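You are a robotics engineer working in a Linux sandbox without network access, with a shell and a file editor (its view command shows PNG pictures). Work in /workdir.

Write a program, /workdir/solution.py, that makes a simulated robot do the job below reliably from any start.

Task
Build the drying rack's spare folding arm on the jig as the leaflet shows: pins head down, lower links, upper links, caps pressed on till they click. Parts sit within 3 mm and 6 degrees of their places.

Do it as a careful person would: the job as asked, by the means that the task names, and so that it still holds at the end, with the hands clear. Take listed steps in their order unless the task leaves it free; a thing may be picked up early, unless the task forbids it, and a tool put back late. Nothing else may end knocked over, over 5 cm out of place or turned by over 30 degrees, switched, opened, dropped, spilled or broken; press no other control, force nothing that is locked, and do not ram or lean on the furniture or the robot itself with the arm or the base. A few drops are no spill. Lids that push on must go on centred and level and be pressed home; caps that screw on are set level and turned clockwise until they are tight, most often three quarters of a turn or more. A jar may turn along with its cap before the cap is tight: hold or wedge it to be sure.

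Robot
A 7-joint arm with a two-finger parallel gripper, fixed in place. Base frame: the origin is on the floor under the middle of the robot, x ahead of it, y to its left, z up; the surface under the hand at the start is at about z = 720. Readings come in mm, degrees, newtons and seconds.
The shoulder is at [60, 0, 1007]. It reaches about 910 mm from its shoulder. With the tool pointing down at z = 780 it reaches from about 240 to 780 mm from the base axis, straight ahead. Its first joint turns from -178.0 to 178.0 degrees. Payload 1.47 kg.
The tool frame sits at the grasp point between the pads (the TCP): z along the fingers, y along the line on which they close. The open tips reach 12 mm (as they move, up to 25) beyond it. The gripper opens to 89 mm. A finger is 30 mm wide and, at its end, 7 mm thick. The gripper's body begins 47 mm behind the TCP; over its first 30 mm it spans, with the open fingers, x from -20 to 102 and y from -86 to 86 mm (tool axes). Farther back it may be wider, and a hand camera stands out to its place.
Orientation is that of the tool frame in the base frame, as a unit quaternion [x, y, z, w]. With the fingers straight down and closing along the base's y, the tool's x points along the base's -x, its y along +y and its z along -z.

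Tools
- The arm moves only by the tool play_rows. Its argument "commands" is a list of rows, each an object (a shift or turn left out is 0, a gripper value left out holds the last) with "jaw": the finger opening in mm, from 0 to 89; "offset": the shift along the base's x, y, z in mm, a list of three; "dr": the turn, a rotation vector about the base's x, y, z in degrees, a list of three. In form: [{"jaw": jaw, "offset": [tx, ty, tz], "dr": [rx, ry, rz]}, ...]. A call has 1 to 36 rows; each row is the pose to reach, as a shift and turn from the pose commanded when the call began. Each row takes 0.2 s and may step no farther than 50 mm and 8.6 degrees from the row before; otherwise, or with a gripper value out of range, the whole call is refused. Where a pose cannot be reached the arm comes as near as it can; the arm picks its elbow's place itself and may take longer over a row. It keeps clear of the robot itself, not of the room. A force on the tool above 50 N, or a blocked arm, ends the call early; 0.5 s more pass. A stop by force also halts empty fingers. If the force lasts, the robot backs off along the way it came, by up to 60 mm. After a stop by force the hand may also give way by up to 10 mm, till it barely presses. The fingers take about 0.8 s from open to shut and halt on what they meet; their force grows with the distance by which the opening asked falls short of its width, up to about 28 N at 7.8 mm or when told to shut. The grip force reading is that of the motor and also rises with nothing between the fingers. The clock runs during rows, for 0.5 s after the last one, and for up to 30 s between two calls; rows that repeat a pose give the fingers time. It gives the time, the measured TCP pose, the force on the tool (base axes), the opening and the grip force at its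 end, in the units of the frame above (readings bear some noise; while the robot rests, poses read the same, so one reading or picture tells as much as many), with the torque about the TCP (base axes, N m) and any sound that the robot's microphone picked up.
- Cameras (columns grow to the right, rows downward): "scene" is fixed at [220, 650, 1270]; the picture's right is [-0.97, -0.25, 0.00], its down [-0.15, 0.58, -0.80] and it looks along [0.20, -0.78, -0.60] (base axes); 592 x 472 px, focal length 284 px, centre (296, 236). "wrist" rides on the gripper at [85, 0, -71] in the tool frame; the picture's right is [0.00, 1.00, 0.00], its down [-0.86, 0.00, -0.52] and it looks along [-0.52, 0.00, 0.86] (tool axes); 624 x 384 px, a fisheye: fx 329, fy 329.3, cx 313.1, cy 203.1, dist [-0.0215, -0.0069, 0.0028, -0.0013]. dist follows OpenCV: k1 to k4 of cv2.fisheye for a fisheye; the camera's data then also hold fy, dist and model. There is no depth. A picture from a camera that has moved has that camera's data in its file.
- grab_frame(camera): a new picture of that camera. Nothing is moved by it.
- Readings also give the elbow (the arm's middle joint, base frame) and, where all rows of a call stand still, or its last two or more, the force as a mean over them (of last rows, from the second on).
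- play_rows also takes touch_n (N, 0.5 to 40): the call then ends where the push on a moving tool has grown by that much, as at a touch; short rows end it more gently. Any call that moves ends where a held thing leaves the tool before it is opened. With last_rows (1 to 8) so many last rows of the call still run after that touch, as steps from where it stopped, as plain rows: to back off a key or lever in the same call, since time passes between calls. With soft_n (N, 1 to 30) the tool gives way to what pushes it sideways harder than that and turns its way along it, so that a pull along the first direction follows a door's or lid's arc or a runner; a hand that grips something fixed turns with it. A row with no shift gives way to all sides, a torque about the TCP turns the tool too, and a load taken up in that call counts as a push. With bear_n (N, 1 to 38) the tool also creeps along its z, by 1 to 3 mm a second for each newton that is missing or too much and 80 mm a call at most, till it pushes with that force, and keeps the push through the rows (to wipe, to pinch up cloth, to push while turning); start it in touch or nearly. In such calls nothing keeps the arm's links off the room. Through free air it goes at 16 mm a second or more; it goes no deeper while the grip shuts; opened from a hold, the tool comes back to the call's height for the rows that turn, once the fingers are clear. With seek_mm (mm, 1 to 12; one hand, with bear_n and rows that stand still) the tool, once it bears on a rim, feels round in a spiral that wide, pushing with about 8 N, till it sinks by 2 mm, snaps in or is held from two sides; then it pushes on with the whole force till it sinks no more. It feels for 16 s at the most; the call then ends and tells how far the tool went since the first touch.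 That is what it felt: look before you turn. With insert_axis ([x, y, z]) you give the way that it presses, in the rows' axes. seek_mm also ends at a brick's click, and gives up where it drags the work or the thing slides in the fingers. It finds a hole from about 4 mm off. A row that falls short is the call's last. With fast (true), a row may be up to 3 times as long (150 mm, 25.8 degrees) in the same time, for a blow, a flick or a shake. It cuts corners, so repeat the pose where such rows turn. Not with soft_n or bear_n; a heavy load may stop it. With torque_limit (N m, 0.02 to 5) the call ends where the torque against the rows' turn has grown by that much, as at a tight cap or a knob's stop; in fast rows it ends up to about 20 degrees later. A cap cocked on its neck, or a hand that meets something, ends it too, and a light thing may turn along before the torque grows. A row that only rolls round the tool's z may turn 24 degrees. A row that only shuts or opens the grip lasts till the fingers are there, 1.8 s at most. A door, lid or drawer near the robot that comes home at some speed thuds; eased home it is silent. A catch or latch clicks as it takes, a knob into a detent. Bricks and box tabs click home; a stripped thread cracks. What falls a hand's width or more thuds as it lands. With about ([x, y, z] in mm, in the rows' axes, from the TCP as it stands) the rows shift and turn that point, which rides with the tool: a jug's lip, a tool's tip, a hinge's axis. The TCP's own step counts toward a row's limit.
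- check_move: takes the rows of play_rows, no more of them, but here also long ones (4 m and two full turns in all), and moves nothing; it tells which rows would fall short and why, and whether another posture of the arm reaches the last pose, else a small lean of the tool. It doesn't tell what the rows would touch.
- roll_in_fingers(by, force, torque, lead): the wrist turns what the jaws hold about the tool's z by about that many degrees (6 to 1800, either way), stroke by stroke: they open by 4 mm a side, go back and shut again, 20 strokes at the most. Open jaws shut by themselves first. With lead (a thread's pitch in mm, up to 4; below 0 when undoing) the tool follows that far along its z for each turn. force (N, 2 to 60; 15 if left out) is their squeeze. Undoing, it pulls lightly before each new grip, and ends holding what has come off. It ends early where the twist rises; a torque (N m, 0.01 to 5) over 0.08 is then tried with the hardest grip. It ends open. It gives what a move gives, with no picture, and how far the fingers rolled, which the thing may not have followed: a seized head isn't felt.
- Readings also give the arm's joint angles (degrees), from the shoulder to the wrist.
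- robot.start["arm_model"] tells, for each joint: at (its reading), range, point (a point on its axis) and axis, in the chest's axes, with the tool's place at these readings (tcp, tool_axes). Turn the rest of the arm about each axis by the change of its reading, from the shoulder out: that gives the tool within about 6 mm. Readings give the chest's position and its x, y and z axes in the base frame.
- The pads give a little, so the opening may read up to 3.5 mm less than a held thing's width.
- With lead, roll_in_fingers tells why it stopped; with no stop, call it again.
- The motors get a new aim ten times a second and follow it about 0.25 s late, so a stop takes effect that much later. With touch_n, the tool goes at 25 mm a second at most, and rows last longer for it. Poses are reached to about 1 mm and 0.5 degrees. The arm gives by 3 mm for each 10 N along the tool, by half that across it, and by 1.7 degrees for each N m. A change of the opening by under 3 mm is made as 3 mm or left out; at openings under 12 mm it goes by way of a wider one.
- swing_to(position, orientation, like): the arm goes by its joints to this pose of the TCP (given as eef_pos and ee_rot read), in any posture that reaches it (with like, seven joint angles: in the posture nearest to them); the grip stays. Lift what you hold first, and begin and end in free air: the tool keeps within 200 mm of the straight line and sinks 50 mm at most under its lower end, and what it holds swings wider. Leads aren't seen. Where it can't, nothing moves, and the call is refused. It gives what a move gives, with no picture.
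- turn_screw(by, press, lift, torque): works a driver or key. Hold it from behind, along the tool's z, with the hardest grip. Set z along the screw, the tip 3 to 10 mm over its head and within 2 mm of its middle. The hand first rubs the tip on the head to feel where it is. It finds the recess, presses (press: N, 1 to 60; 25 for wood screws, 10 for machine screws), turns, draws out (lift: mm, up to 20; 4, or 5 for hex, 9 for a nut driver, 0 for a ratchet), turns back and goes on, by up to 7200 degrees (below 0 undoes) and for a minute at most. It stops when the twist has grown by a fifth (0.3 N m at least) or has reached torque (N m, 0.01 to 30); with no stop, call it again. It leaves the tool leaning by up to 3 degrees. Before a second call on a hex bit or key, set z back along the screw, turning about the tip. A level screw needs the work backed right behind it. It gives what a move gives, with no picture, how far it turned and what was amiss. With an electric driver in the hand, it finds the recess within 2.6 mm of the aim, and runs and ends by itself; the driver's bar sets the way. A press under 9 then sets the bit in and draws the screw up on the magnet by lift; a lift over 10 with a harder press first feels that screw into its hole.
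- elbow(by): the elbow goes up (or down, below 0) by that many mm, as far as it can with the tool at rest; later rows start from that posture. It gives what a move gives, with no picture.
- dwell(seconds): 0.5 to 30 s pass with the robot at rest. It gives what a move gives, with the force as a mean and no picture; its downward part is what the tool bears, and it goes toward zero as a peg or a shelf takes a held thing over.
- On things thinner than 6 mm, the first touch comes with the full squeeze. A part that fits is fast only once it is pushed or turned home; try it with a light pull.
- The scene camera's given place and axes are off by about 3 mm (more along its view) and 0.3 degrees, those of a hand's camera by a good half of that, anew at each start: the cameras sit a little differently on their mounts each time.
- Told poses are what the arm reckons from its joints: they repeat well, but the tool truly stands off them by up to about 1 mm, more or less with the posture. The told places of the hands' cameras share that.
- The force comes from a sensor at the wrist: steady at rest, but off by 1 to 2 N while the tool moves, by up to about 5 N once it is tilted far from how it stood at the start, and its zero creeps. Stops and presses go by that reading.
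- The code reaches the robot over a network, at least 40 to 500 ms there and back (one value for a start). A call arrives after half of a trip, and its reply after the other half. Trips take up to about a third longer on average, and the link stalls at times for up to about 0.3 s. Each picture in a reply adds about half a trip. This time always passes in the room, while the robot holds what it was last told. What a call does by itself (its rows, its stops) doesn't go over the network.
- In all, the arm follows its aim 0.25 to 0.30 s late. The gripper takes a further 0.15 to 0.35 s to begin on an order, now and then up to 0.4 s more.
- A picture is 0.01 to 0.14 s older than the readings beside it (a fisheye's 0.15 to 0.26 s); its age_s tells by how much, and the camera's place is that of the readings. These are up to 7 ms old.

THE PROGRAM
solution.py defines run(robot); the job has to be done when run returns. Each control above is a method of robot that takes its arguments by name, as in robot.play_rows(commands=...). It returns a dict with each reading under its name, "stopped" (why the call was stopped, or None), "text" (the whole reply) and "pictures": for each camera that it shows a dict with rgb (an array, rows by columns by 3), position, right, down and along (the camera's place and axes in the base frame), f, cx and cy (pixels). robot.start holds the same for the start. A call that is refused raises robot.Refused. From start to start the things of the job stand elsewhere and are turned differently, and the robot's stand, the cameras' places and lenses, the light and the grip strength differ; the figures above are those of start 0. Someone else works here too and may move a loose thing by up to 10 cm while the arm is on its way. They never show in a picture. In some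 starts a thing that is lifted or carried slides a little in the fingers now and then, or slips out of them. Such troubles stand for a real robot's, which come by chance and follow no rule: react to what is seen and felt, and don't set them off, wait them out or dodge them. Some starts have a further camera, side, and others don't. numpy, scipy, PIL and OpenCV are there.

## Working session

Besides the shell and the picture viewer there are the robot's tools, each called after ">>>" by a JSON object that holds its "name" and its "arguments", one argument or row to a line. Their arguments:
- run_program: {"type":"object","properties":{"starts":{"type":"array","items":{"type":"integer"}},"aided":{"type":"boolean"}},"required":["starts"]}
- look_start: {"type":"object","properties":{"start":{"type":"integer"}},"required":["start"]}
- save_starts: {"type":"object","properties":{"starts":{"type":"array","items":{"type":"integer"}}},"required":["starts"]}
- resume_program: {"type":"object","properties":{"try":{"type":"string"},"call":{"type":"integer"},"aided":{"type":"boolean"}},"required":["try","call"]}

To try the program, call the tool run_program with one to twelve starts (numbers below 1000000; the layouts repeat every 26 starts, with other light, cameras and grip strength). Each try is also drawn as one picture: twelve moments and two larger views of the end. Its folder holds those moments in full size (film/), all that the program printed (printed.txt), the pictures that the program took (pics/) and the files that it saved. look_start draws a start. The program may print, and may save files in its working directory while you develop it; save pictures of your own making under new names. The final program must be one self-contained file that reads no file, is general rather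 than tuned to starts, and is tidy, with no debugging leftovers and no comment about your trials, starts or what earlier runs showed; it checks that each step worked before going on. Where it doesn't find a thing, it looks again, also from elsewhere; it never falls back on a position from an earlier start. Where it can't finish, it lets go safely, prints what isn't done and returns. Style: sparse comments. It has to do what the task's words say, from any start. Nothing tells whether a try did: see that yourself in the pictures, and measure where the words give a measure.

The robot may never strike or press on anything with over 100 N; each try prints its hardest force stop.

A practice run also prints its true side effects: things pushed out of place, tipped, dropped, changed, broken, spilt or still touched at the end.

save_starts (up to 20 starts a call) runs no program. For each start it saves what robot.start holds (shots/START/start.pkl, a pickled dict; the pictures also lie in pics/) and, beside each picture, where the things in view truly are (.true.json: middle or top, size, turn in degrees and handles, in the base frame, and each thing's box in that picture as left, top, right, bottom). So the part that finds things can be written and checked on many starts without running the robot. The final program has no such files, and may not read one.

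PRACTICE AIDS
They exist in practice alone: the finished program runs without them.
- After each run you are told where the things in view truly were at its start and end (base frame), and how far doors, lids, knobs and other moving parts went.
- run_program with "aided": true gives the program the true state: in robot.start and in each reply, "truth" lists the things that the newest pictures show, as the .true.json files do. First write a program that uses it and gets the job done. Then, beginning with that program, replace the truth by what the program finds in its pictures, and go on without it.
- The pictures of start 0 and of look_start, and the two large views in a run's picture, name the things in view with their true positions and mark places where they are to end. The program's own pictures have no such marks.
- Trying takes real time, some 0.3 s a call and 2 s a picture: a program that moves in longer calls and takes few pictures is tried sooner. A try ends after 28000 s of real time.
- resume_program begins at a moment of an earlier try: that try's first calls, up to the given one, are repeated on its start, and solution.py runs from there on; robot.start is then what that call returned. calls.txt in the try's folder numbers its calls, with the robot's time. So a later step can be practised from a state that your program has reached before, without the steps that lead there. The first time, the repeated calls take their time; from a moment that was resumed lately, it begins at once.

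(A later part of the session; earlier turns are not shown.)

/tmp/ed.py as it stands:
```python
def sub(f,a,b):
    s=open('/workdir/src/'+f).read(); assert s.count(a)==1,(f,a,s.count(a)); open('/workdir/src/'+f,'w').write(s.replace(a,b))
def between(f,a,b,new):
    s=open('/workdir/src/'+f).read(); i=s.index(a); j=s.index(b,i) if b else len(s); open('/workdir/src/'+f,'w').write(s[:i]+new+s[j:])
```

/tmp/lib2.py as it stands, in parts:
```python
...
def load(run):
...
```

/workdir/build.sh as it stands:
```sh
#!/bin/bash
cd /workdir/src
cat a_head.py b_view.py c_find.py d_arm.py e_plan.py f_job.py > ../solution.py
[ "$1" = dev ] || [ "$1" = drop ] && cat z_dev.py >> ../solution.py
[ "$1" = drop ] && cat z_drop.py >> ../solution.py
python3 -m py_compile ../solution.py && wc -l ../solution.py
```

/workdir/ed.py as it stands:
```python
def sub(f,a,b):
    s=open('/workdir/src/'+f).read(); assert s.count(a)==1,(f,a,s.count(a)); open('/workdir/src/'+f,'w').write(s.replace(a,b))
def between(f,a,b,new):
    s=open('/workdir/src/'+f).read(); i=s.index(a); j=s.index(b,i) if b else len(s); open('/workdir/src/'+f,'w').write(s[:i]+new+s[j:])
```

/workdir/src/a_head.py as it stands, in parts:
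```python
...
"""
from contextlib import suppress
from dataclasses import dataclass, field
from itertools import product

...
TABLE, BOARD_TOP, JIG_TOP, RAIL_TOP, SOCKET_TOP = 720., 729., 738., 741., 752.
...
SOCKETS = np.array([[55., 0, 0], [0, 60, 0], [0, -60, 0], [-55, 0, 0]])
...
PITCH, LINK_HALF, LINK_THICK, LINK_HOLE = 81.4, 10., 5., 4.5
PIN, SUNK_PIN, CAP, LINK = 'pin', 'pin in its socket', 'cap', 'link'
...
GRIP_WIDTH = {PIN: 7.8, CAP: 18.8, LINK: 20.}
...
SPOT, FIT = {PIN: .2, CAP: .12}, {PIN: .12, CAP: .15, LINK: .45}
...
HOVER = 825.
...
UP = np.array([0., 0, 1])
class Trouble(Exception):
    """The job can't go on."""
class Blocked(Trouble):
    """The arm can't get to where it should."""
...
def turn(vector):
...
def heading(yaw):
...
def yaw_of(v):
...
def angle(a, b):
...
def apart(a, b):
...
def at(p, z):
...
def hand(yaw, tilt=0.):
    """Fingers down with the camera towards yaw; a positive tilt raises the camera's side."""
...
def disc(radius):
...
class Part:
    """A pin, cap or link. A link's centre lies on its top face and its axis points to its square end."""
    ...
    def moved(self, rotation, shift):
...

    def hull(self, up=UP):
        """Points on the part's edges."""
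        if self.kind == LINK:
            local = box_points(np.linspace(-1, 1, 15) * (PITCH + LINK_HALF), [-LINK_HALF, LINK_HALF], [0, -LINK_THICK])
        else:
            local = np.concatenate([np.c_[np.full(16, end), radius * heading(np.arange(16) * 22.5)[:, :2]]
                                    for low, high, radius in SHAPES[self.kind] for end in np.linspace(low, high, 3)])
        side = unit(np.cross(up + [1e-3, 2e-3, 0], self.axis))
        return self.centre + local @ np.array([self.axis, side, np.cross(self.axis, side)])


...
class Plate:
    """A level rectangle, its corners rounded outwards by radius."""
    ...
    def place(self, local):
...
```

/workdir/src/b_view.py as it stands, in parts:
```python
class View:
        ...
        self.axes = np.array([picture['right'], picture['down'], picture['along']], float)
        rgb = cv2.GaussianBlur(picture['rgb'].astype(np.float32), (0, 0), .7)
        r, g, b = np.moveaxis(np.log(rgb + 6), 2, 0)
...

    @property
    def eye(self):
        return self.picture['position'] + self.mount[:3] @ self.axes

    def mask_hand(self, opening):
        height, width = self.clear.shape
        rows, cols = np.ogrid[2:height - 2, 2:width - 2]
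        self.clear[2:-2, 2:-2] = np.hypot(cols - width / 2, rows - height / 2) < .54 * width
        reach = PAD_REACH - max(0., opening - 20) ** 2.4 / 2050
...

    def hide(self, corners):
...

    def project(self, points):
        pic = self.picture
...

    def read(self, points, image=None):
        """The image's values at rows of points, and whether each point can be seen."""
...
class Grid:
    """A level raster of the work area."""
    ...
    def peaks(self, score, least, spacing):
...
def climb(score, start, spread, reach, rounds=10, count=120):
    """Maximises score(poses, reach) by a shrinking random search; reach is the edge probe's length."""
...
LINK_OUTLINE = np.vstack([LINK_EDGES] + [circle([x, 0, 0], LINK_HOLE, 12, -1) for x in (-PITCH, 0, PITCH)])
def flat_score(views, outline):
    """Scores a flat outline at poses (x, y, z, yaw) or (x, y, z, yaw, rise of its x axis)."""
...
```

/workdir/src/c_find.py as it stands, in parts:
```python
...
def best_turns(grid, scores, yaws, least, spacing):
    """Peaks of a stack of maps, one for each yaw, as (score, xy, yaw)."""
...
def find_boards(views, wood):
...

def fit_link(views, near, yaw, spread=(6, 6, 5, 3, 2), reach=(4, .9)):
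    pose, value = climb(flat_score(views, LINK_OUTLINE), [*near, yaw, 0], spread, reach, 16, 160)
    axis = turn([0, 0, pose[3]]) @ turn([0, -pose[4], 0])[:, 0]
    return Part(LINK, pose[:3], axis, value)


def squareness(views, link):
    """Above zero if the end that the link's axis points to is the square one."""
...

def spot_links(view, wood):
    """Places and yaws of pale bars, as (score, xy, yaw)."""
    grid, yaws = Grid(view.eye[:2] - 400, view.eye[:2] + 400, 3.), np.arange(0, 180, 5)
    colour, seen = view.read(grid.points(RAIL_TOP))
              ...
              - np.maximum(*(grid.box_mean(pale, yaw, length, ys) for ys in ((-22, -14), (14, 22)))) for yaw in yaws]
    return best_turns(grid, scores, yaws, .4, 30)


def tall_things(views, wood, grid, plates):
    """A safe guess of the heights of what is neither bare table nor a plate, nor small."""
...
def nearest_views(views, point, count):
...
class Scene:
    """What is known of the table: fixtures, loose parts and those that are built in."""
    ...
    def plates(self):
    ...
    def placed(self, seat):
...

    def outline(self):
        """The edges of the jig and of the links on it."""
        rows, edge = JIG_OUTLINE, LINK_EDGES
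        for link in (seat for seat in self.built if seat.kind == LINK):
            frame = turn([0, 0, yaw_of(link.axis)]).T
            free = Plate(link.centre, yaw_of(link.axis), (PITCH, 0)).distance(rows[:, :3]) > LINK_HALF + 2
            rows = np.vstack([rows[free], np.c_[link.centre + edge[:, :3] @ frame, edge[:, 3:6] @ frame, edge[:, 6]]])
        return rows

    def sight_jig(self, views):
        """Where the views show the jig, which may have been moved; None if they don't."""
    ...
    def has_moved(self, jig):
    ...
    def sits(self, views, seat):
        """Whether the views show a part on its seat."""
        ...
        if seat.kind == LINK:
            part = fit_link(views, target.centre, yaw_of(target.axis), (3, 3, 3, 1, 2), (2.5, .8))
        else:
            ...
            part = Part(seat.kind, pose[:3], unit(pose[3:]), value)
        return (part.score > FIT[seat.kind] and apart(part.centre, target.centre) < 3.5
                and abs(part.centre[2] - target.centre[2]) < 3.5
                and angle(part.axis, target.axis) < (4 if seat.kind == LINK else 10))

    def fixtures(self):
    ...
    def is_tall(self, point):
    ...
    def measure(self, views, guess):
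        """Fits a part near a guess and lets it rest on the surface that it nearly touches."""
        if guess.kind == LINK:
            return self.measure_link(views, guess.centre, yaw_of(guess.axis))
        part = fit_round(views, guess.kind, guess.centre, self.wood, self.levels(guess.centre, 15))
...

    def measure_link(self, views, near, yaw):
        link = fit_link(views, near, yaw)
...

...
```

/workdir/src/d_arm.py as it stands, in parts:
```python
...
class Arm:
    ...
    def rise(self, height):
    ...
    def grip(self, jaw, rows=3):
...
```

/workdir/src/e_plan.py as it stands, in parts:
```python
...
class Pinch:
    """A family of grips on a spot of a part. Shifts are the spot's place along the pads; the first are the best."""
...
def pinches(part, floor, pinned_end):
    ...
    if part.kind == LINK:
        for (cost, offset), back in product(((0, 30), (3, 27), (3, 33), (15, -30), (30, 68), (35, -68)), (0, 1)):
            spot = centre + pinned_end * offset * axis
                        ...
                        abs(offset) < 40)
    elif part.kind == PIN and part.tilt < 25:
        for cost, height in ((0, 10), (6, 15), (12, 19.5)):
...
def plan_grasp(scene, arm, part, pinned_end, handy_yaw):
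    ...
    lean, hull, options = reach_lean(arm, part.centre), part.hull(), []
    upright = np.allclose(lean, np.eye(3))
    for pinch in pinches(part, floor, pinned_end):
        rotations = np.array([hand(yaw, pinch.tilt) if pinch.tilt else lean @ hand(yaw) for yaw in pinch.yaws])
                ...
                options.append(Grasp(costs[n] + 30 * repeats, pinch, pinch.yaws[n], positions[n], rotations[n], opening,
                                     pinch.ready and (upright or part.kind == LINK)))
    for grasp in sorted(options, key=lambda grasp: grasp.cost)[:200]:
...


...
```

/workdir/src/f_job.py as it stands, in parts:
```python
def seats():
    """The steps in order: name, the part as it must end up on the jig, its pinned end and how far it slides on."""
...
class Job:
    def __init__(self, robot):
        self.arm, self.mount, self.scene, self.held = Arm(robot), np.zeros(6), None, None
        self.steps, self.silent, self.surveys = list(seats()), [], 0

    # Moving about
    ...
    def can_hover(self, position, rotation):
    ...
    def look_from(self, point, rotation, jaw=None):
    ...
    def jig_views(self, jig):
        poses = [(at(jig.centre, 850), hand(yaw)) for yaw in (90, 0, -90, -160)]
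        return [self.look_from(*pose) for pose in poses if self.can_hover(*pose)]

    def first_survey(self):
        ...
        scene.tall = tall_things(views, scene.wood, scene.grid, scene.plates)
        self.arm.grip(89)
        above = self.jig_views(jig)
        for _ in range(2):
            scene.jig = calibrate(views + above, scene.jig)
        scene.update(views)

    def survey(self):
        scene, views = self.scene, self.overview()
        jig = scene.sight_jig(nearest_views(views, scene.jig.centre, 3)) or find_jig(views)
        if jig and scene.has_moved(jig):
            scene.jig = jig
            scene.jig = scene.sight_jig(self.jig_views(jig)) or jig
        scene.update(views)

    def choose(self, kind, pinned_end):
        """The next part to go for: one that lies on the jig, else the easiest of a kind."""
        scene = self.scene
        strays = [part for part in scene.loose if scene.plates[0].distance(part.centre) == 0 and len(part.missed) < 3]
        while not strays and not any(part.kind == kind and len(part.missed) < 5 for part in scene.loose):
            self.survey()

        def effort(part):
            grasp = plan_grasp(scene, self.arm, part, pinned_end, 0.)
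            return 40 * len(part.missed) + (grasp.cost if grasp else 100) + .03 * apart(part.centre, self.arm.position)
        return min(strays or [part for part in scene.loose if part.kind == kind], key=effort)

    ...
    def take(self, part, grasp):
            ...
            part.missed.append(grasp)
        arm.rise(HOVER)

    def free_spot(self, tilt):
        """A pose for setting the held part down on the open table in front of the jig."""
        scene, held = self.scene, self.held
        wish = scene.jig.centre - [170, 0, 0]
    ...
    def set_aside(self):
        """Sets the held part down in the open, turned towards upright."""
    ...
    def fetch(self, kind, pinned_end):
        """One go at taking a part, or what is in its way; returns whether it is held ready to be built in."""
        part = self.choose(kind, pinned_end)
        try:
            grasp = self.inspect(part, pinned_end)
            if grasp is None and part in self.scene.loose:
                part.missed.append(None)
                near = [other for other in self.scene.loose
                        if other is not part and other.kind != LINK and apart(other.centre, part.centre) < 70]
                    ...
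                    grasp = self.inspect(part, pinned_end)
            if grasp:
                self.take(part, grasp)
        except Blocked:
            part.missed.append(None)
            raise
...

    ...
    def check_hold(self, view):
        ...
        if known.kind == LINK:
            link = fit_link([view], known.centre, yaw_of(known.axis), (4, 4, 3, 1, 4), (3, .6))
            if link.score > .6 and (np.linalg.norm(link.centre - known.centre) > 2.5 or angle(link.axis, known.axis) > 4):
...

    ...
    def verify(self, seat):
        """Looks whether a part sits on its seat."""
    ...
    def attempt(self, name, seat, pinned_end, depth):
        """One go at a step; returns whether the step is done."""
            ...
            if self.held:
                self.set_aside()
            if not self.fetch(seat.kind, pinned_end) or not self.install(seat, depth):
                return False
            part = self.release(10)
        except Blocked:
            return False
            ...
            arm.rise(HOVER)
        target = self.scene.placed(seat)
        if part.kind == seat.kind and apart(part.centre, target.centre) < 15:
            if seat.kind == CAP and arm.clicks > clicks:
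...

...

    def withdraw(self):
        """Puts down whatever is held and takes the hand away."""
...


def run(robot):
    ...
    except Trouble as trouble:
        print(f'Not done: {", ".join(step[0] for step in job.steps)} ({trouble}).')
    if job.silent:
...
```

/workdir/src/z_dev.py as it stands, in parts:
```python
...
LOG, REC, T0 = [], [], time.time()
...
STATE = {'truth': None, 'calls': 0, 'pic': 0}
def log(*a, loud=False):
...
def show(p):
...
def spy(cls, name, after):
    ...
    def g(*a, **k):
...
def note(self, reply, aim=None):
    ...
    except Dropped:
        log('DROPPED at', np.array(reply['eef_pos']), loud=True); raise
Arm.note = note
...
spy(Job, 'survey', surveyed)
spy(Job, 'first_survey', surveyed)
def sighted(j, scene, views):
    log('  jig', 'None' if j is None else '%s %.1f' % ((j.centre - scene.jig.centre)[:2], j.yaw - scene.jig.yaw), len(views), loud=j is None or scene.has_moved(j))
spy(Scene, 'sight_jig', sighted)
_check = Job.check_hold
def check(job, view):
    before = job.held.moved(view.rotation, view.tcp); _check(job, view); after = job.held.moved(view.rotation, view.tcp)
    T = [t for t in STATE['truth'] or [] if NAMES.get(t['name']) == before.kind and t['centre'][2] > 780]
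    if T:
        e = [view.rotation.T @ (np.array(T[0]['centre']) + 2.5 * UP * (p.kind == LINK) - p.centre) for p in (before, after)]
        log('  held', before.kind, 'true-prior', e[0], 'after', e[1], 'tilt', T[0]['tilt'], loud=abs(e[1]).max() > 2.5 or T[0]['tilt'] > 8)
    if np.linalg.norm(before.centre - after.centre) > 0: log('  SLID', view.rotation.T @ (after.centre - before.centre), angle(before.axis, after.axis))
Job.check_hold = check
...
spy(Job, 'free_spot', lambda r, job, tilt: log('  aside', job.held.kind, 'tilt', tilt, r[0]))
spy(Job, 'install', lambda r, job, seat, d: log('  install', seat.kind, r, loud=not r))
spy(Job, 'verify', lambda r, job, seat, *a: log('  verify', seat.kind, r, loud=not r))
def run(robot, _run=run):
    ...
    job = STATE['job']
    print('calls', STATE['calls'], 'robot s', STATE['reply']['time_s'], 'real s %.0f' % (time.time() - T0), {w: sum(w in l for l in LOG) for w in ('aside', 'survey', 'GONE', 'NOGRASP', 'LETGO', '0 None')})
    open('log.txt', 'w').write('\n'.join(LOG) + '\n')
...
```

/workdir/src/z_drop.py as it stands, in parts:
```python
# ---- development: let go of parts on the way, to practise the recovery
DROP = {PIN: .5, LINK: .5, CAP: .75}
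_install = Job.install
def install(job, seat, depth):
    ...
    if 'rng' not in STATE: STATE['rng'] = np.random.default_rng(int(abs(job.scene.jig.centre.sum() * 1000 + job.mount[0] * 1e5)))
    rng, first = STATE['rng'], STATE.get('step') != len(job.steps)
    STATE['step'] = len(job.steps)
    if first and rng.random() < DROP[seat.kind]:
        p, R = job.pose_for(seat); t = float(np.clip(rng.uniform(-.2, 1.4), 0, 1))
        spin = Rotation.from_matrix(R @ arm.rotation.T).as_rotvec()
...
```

View /workdir/v/m.png

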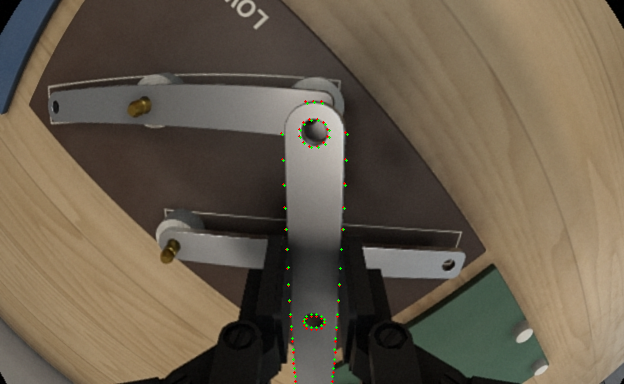

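```bash
cd /workdir && cp -r src /tmp/src_before_audit && python3 - <<'E'
from ed import *
sub('a_head.py','from contextlib import suppress\n','from contextlib import suppress\nfrom copy import copy\n')
sub('a_head.py','''    def hull(self, up=UP):''','''    def from_middle_line(self, point):
        """How far a point is from a link's middle line, seen from above."""
        return Plate(self.centre, yaw_of(self.axis), (PITCH, 0)).distance(point)

    def hull(self, up=UP):''')
sub('b_view.py','''    def project(self, points):''','''    def without(self, links):
        """The same view with these links blanked out."""
        view = copy(self)
        view.clear = self.clear.copy()
        for link in links:
            hull = link.hull()
            for station in np.linspace(-PITCH, PITCH, 6):
                view.hide(hull[abs((hull - link.centre) @ link.axis - station) < 27])
        view.clear = cv2.erode(view.clear, disc(2))
        return view

    def project(self, points):''')
sub('c_find.py','''def fit_link(views, near, yaw, spread=(6, 6, 5, 3, 2), reach=(4, .9)):
    pose, value = climb(flat_score(views, LINK_OUTLINE), [*near, yaw, 0], spread, reach, 16, 160)
''','''def fit_link(views, guess, spread=(6, 6, 5, 3, 3), reach=(4, .9)):
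    start = [*guess.centre, yaw_of(guess.axis), 90 - guess.tilt]
    pose, value = climb(flat_score(views, LINK_OUTLINE), start, spread, reach, 16, 160)
''')
between('c_find.py','''def spot_links(view, wood):''','''    grid, yaws = Grid(view.eye''','''def spot_links(view, wood):
    """Guesses of links, from pale bars."""
''')
sub('c_find.py','''    return best_turns(grid, scores, yaws, .4, 30)
''','''    return [Part(LINK, at(xy, RAIL_TOP), heading(yaw), value)
            for value, xy, yaw in best_turns(grid, scores, yaws, .4, 30)]
''')
sub('c_find.py','''        for link in (seat for seat in self.built if seat.kind == LINK):
            frame = turn([0, 0, yaw_of(link.axis)]).T
            free = Plate(link.centre, yaw_of(link.axis), (PITCH, 0)).distance(rows[:, :3]) > LINK_HALF + 2
''','''        for link in (seat for seat in self.built if seat.kind == LINK):
            frame, free = turn([0, 0, yaw_of(link.axis)]).T, link.from_middle_line(rows[:, :3]) > LINK_HALF + 2
''')
sub('c_find.py','''    def outline(self):''','''    @property
    def links(self):
        return [self.placed(seat) for seat in self.built if seat.kind == LINK]

    def on_jig(self, part, margin=0.):
        return self.plates[0].distance(part.hull()).min() <= margin

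    def outline(self):''')
sub('c_find.py','fit_link(views, target.centre, yaw_of(target.axis), (3, 3, 3, 1, 2), (2.5, .8))','fit_link(views, target, (3, 3, 3, 1, 2), (2.5, .8))')
sub('c_find.py','return self.measure_link(views, guess.centre, yaw_of(guess.axis))','return self.measure_link([view.without(self.links) for view in views], guess)')
between('c_find.py','''    def measure_link(self''',None,'''    def measure_link(self, views, guess):
        guesses, eye = [guess], views[0].eye
        if self.on_jig(guess) and guess.centre[2] <= RAIL_TOP:
            guesses += [guess.moved(np.eye(3), (eye - guess.centre) * lift / (eye - guess.centre)[2]) for lift in (14, 26)]
        link = max((fit_link(views, guess) for guess in guesses), key=lambda fit: fit.score)
        if link.score < .7:
            shifted = [fit_link(views, link.moved(np.eye(3), s * PITCH * link.axis)) for s in (-1, 1)]
            link = max([link] + shifted, key=lambda fit: fit.score)
        top = min((level + LINK_THICK for level in (TABLE, BOARD_TOP, JIG_TOP, RAIL_TOP)),
                  key=lambda level: abs(level - link.centre[2]))
        if abs(top - link.centre[2]) < 4 and abs(link.axis[2]) < .04:
            level = Part(LINK, at(link.centre, top), heading(yaw_of(link.axis)))
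            link = fit_link(views, level, (1.5, 1.5, 0, .7, 0), (1.5, .9))
        if squareness(views, link) < 0:
            link.axis = -link.axis
        return link

    def lies_flat(self, link):
        """Whether both long edges of a link rest on the same level."""
        tops = [max([TABLE] + [block.centre[2] for block in self.fixtures() if block.distance(edge).min() < 3])
                for edge in link.hull().reshape(2, -1, 3)]
        return abs(link.axis[2]) < .01 and all(abs(link.centre[2] - LINK_THICK - top) < 1 for top in tops)

    def is_known(self, find, skip=None):
        """Whether a find is just a socket, a mark or some part that is already accounted for."""
        others = [part for part in self.loose + [self.placed(seat) for seat in self.built] if part is not skip]
        links = [part for part in others if part.kind == LINK]
        if find.kind == LINK:
            return any(link.from_middle_line(find.centre) < 12 and abs(find.axis @ link.axis) > .99 for link in links)
        places = [part.centre for part in others if part.kind in (PIN, find.kind)] + self.marks
        if find.kind == CAP:
            places += list(self.jig.place(SOCKETS))
            if any(link.from_middle_line(find.centre) < LINK_HALF + 2 for link in links):
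                return True
        return any(apart(find.centre, place) < 14 for place in places)

    def missing(self, kind):
        return len(SOCKETS) - sum(part.kind == kind for part in self.built + self.loose)

    def guesses(self, view, kind, grid, z=TABLE + 15):
        if kind == LINK:
            return spot_links(view.without(self.links), self.wood)
        return [Part(kind, at(xy, z), UP, value)
                for value, xy in grid.peaks(spot(view, kind, grid, self.wood, z), SPOT[kind], 12)]

    def search(self, views, grid, z=TABLE + 15):
        """Adds the best finds of the kinds that are not all accounted for."""
        for kind in (kind for kind in (LINK, PIN, CAP) if self.missing(kind) > 0):
            tried, fits = [], []
            for guess in sorted((guess for view in views for guess in self.guesses(view, kind, grid, z)),
                                key=lambda guess: -guess.score):
                fresh = len(tried) < 12 and all(apart(guess.centre, place) > 14 for place in tried)
                if fresh and not self.is_tall(guess.centre) and not self.is_known(guess):
                    tried.append(guess.centre)
                    fits.append(self.measure(nearest_views(views, guess.centre, 3), guess))
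            for part in sorted(fits, key=lambda fit: -fit.score):
                if self.missing(kind) > 0 and part.score > FIT[kind] and not self.is_known(part):
                    self.loose.append(part)

    def update(self, views):
        """Finds the boards, the tall things and the loose parts anew."""
        self.boards = find_boards(views, self.wood)
        self.tall, self.loose = tall_things(views, self.wood, self.grid, self.plates), []
        self.search(views, Grid((180, -720), (900, 720), 1.5))

    def review(self, views, pin_seats):
        """Finds anew which of the pins that no link holds sit in their sockets, and what else lies on the jig."""
        for seat in pin_seats:
            if all(link.from_middle_line(self.placed(seat).centre) > LINK_HALF for link in self.links):
                self.built = [other for other in self.built if other is not seat] + [seat] * self.sits(views, seat)
        self.loose = [part for part in self.loose if part.score and not self.on_jig(part)]
        self.search(views, Grid(self.jig.centre - 230, self.jig.centre + 230, 1.5), SOCKET_TOP - 3)

    def follow(self, view, part, radius):
        """Where a view shows a loose part, which may have been moved by up to radius; None if it doesn't."""
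        if part.kind == LINK and part.score:
            fit = fit_link([view.without(self.links)], part, (3, 3, 2, 1.5, 1))
            if fit.score > .6 and apart(fit.centre, part.centre) < 8:
                return part
        grid = Grid(part.centre - radius - 20, part.centre + radius + 20, 1.5)
        guesses = self.guesses(view, part.kind, grid, part.centre[2] + 4)
        for guess in sorted(guesses, key=lambda guess: apart(guess.centre, part.centre))[:6]:
            distance = apart(guess.centre, part.centre)
            if distance < 14 and part.kind != LINK:
                return part
            if distance < radius and not self.is_tall(guess.centre) and not self.is_known(guess, part):
                find = self.measure([view], guess)
                if find.score > FIT[part.kind] and not self.is_known(find, part):
                    return find
        return None
''')
sub('c_find.py','''        return (part.score > FIT[seat.kind] and apart(part.centre, target.centre) < 3.5
                and abs(part.centre[2] - target.centre[2]) < 3.5
                and angle(part.axis, target.axis) < (4 if seat.kind == LINK else 10))''','''        return bool(part.score > FIT[seat.kind] and apart(part.centre, target.centre) < 3.5
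                    and abs(part.centre[2] - target.centre[2]) < 3.5
                    and angle(part.axis, target.axis) < (4 if seat.kind == LINK else 10))''')
between('e_plan.py','''        for (cost, offset), back in product(''','''    elif part.kind == PIN and part.tilt < 25''','''        offsets = (0, 30), (3, 27), (3, 33), (15, -30), (25, 50), (25, 12), (30, -12), (30, -50), (30, 68), (35, -68)
        for (cost, offset), back, depth in product(offsets, (0, 1), (6, 4.2)):
            spot = centre + pinned_end * offset * axis
            yaw = yaw_of(pinned_end * np.sign(offset) * axis) + 180 * back
            yield Pinch(cost + 8 * back + 2 * (6 - depth), spot, max(spot[2] - depth, TABLE + .8), np.array([yaw]), (0,),
                        (36, 28), 20 < abs(offset) < 40)
''')
sub('e_plan.py','''    upright = np.allclose(lean, np.eye(3))
''','''    square = scene.lies_flat(part) and not scene.on_jig(part) if part.kind == LINK else np.allclose(lean, np.eye(3))
''')
sub('e_plan.py','pinch.ready and (upright or part.kind == LINK)))','pinch.ready and square))')
sub('f_job.py','''        self.steps, self.silent, self.surveys = list(seats()), [], 0
''','''        self.steps, self.silent, self.surveys, self.disturbed = list(seats()), [], 0, False

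    @property
    def todo(self):
        return [step for step in self.steps if not self.scene or step[1] not in self.scene.built]
''')
sub('f_job.py','''        return [self.look_from(*pose) for pose in poses if self.can_hover(*pose)]
''','''        return [self.look_from(*pose, jaw=None if self.held else 89) for pose in poses if self.can_hover(*pose)]
''')
sub('f_job.py','''        self.arm.grip(89)
        above''','''        above''')
sub('f_job.py','''        scene.update(views)

    def choose(self, kind, pinned_end):
        """The next part to go for: one that lies on the jig, else the easiest of a kind."""
        scene = self.scene
        strays = [part for part in scene.loose if scene.plates[0].distance(part.centre) == 0 and len(part.missed) < 3]
        while not strays and not any(part.kind == kind and len(part.missed) < 5 for part in scene.loose):
            self.survey()

''','''        scene.update(views)
        self.disturbed = any(scene.on_jig(part) for part in scene.loose) or any(map(scene.missing, GRIP_WIDTH))

    def review(self):
        """Looks the jig over after a mishap; a fallen part that isn't seen there is still expected where it fell."""
        scene = self.scene
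        views, fallen = self.jig_views(scene.jig), [part for part in scene.loose if not part.score]
        jig = scene.sight_jig(views)
        if jig and scene.has_moved(jig):
            scene.jig = jig
        scene.review(views, [step[1] for step in self.steps if step[1].kind == PIN])
        scene.loose += [part for part in fallen if scene.missing(part.kind) > 0]
        self.disturbed = False

    def choose(self, kind, pinned_end):
        """The next part to go for: one that lies on the jig, else the easiest of a kind; None if none is known."""
        scene = self.scene
        strays = [part for part in scene.loose if scene.on_jig(part) and len(part.missed) < 3]
        parts = strays or [part for part in scene.loose if part.kind == kind and len(part.missed) < 5]

''')
sub('f_job.py','''        return min(strays or [part for part in scene.loose if part.kind == kind], key=effort)''','''        return min(parts, key=effort, default=None)''')
sub('f_job.py','''        part = self.choose(kind, pinned_end)
        try:
''','''        part = self.choose(kind, pinned_end)
        if part is None:
            self.survey()
            return False
        try:
''')
sub('f_job.py','''            if grasp:
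                self.take(part, grasp)
''','''            if grasp:
                self.disturbed = part.kind == LINK and self.scene.on_jig(part)
                self.take(part, grasp)
''')
sub('f_job.py','fit_link([view], known.centre, yaw_of(known.axis), (4, 4, 3, 1, 4), (3, .6))','fit_link([view], known, (4, 4, 3, 1, 4), (3, .6))')
sub('f_job.py','''            arm.rise(HOVER)
        return False

    def press_home''','''            arm.rise(HOVER)
        self.disturbed = True
        return False

    def press_home''')
sub('f_job.py','''                self.set_aside()
            if not self.fetch''','''                self.set_aside()
            if self.disturbed:
                self.review()
                return False
            if not self.fetch''')
between('f_job.py','''        target = self.scene.placed(seat)
        if part.kind == seat.kind''','''    def withdraw''','''            part.score = 0.
        target = self.scene.placed(seat)
        if part.kind == seat.kind and apart(part.centre, target.centre) < 15:
            if seat.kind == CAP and arm.clicks > clicks:
                return True
            if self.verify(seat):
                if seat.kind == CAP and not self.press_home(target):
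                    self.silent.append(name)
                self.disturbed |= seat.kind == LINK and not part.score
                return True
        part.score = 0.
        self.scene.loose.append(part)
        self.disturbed |= self.scene.on_jig(part, 20)
        return False

    def build(self):
        self.first_survey()
        tries = 0
        while self.todo:
            step, tries = self.todo[0], tries + 1
            if tries > 130:
                raise Trouble('too many tries have failed')
            if self.attempt(*step):
                self.scene.built.append(step[1])

''')
sub('f_job.py','for step in job.steps)} (','for step in job.todo)} (')
sub('z_dev.py','''spy(Job, 'first_survey', surveyed)''','''spy(Job, 'first_survey', surveyed)
def reviewed(r, job):
    log('review pins', [int(s[1] in job.scene.built) for s in job.steps[:4]], 'missing', [job.scene.missing(k) for k in (PIN, LINK, CAP)])
    for p in job.scene.loose:
        if job.scene.on_jig(p, 60): log('   ', show(p))
spy(Job, 'review', reviewed)
_append = Job.look
def look(job, jaw=None):
    v = _append(job, jaw)
    if job.scene: REC[-1]['built'] = [n for n, s in enumerate(job.steps) if s[1] in job.scene.built]
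    return v
Job.look = look''')
sub('z_dev.py',"('aside', 'survey', 'GONE', 'NOGRASP', 'LETGO', '0 None')","('aside', 'survey', 'review', 'GONE', 'NOGRASP', 'LETGO')")
sub('z_dev.py',"log('  verify', seat.kind, r, loud=not r)","log('  verify', seat.kind, r)")
sub('z_dev.py',"log('  install', seat.kind, r, loud=not r)","log('  install', seat.kind, r)")
sub('z_dev.py',"np.array(reply['eef_pos']), loud=True); raise","np.array(reply['eef_pos'])); raise")
sub('z_dev.py',"'NOGRASP', 'LETGO')","'NOGRASP', 'LETGO', 'DROPPED', 'install link False')")
sub('z_drop.py',"STATE.get('step') != len(job.steps)\n    STATE['step'] = len(job.steps)","id(seat) not in STATE.setdefault('done', set())\n    STATE['done'].add(id(seat))")
sub('z_drop.py',"rng.uniform(-.2, 1.4)","rng.uniform(.35, 1.1)")
sub('z_drop.py',"{PIN: .5, LINK: .5, CAP: .75}","{PIN: .25, LINK: .75, CAP: .5}")
E
sed -n '/def attempt/,/def withdraw/p' src/f_job.py; ./build.sh drop
```

```text
    def attempt(self, name, seat, pinned_end, depth):
        """One go at a step; returns whether the step is done."""
        arm, clicks = self.arm, self.arm.clicks
        try:
            if self.held:
                self.set_aside()
            if self.disturbed:
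                self.review()
                return False
            if not self.fetch(seat.kind, pinned_end) or not self.install(seat, depth):
                return False
            part = self.release(10)
        except Blocked:
            return False
        except Dropped:
            part, self.held = self.held.moved(arm.rotation, arm.position), None
            part.centre[2] = BOARD_TOP + 7
            arm.rise(HOVER)
            part.score = 0.
        target = self.scene.placed(seat)
        if part.kind == seat.kind and apart(part.centre, target.centre) < 15:
            if seat.kind == CAP and arm.clicks > clicks:
                return True
            if self.verify(seat):
                if seat.kind == CAP and not self.press_home(target):
                    self.silent.append(name)
                self.disturbed |= seat.kind == LINK and not part.score
                return True
        part.score = 0.
        self.scene.loose.append(part)
        self.disturbed |= self.scene.on_jig(part, 20)
        return False

    def build(self):
        self.first_survey()
        tries = 0
        while self.todo:
            step, tries = self.todo[0], tries + 1
            if tries > 130:
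                raise Trouble('too many tries have failed')
            if self.attempt(*step):
                self.scene.built.append(step[1])

    def withdraw(self):
1550 ../solution.py
```

```bash
cd /workdir && export OMP_NUM_THREADS=1 && python3 - <<'E'
from ed import *
sub('f_job.py','''                self.disturbed |= seat.kind == LINK and not part.score
''','')
sub('f_job.py','''            part.score = 0.
        target''','''        target''')
sub('f_job.py','''        poses = [(at(jig.centre, 850), hand(yaw)) for yaw in (90, 0, -90, -160)]
        return [self.look_from(*pose, jaw=None if self.held else 89) for pose in poses if self.can_hover(*pose)]
''','''        above = at(jig.centre, 850)
        rotations = [hand(yaw) for yaw in (90, 0, -90, -160) if self.can_hover(above, hand(yaw))]
        if not rotations:
            raise Blocked('there is no room over the jig')
        return [self.look_from(above, rotation, None if self.held else 89) for rotation in rotations]
''')
E
cat > /tmp/t26.py <<'E'
exec(open('/workdir/lib2.py').read())
N={'pivot pin':PIN,'pin cap':CAP,'flat link':LINK}
for run in sys.argv[1:]:
    V,wood,jig=load(run); views=[v for v in list(V.values())[:7]]
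    T={}
    for v in views:
        for t in v.r['truth']:
            if t['name'] in N: T[tuple(t['centre'])]=N[t['name']]
    s=Scene(wood,jig); t0=time.time(); s.update(views)
    errs=[min([apart(p.centre,c) for p in s.loose if p.kind==k] or [999]) for c,k in T.items()]
    print(run,len(T),len(s.loose),'max err %.1f'%max(errs),'flat',[int(s.lies_flat(p)) for p in s.loose if p.kind==LINK],'%.0fs'%(time.time()-t0))
E
(python3 /tmp/t26.py 024_start55 024_start59 024_start63 024_start66 024_start70 024_start77 022_start21 & python3 /tmp/t26.py 024_start62 024_start69 024_start74 024_start75 023_start64 023_start60 022_start15; wait); ./build.sh drop
```

```text
024_start55 12 12 max err 1.7 flat [1, 1, 1, 1] 8s
024_start59 12 12 max err 7.6 flat [1, 1, 1, 1] 10s
024_start63 12 12 max err 1.1 flat [1, 1, 1, 1] 11s
024_start66 12 12 max err 88.9 flat [1, 1, 1, 1] 10s
024_start70 12 12 max err 1.8 flat [1, 1, 1, 1] 9s
024_start77 12 12 max err 2.1 flat [1, 1, 1, 1] 12s
022_start21 12 12 max err 3.2 flat [1, 1, 1, 1] 10s
024_start62 12 12 max err 2.2 flat [1, 1, 1, 0] 11s
024_start69 12 12 max err 1.3 flat [1, 1, 1, 1] 10s
024_start74 12 12 max err 2.1 flat [1, 1, 1, 1] 10s
024_start75 12 12 max err 5.6 flat [1, 1, 1, 1] 10s
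023_start64 12 12 max err 3.4 flat [1, 1, 1, 1] 10s
023_start60 12 12 max err 2.8 flat [1, 1, 1, 1] 10s
022_start15 12 12 max err 2.9 flat [1, 1, 1, 1] 11s
1551 ../solution.py
```

```bash
cd /workdir && export OMP_NUM_THREADS=1 && head -13 runs/024_start66/log.txt | cut -c1-70; cat > /tmp/t27.py <<'E'
exec(open('/workdir/lib2.py').read())
V,wood,jig=load('024_start66'); views=[v for v in list(V.values())[:7]]
s=Scene(wood,jig); m=Scene.measure
def spy(self,vs,g):
    r=m(self,vs,g)
    if g.kind!=LINK: print(g.kind,g.centre[:2],'%.2f'%g.score,'->',r.centre,'%.0f %.2f'%(r.tilt,r.score))
    return r
Scene.measure=spy; s.update(views)
E
python3 /tmp/t27.py
```

```text
37 survey 1 jig [537.6  20.3 752. ] -0.07 mount [-1.1 -0.1 -0.5 -0.1  
37     link [ 577.4 -274.5  746. ] t90 y90 s0.76 (err [-0.6  0.5  0.5]
37     link [637.  305.6 746. ] t90 y91 s0.74 (err [-1.   0.6  0.5] T0
37     link [ 632.3 -274.2  746. ] t90 y90 s0.73 (err [-0.7  0.8  0.5]
37     link [582.1 304.7 746. ] t90 y91 s0.72 (err [-0.9 -0.3  0.5] T0
37     pin [ 364.4 -266.3  733. ] t0 y0 s0.67 (err [-0.6  0.7  0. ] T0
37     pin [ 670.6 -275.   733. ] t0 y0 s0.62 (err [-0.4 -0.   0. ] T0
37     pin [481.  413.1 742. ] t0 y0 s0.58 (err [-1.   0.1  0. ] T0)
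37     pin [504.2 212.4 742. ] t0 y0 s0.53 (err [-0.8  0.4  0. ] T0)
37     cap [522.4 450.6 727. ] t180 y-180 s0.50 (err [-0.6  1.6  0. ] 
37     cap [ 406.2 -238.3  729.4] t90 y101 s0.33 (err [-1.8 -0.3  2.4]
37     cap [620.9 444.2 727. ] t0 y0 s0.31 (err [-0.1  0.2  0. ] T0)
37     cap [ 362.5 -315.8  727. ] t0 y0 s0.27 (err [-2.5  1.2  0. ] T0
pin [ 370.5 -255. ] 0.60 -> [ 364.4 -266.3  733. ] 0 0.67
pin [ 667.5 -270. ] 0.60 -> [ 670.6 -275.   733. ] 0 0.62
pin [504.  211.5] 0.59 -> [504.2 212.4 742. ] 0 0.53
pin [480. 414.] 0.58 -> [481.  413.1 742. ] 0 0.58
cap [ 408.  -238.5] 0.56 -> [ 406.2 -238.3  729.4] 90 0.33
cap [619.5 441. ] 0.54 -> [620.9 444.2 727. ] 0 0.31
cap [522. 450.] 0.47 -> [522.  451.3 727. ] 180 0.49
cap [ 366.  -313.5] 0.47 -> [ 361.5 -318.5  729.4] 90 0.22
cap [ 472.5 -106.5] 0.44 -> [ 470.4 -104.9  742.4] 90 0.25
cap [472.5 -36. ] 0.44 -> [473.5 -52.5 747.4] 90 0.17
cap [474.  -61.5] 0.38 -> [469.3 -63.3 741.8] 90 0.18
cap [897. 207.] 0.15 -> [897.2 206.2 729.4] 90 -0.00
cap [481.5 154.5] 0.13 -> [477.7 165.6 747.4] 90 0.15
cap [523.5 -12. ] 0.13 -> [533.1 -37.3 750.3] 0 0.31
```

```bash
cd /workdir && python3 - <<'E'
from ed import *
sub('c_find.py','for part in sorted(fits, key=lambda fit: -fit.score):','for part in sorted(fits, key=lambda fit: .15 * self.on_jig(fit) - fit.score):')
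E
./build.sh drop
```

```text
1551 ../solution.py
```

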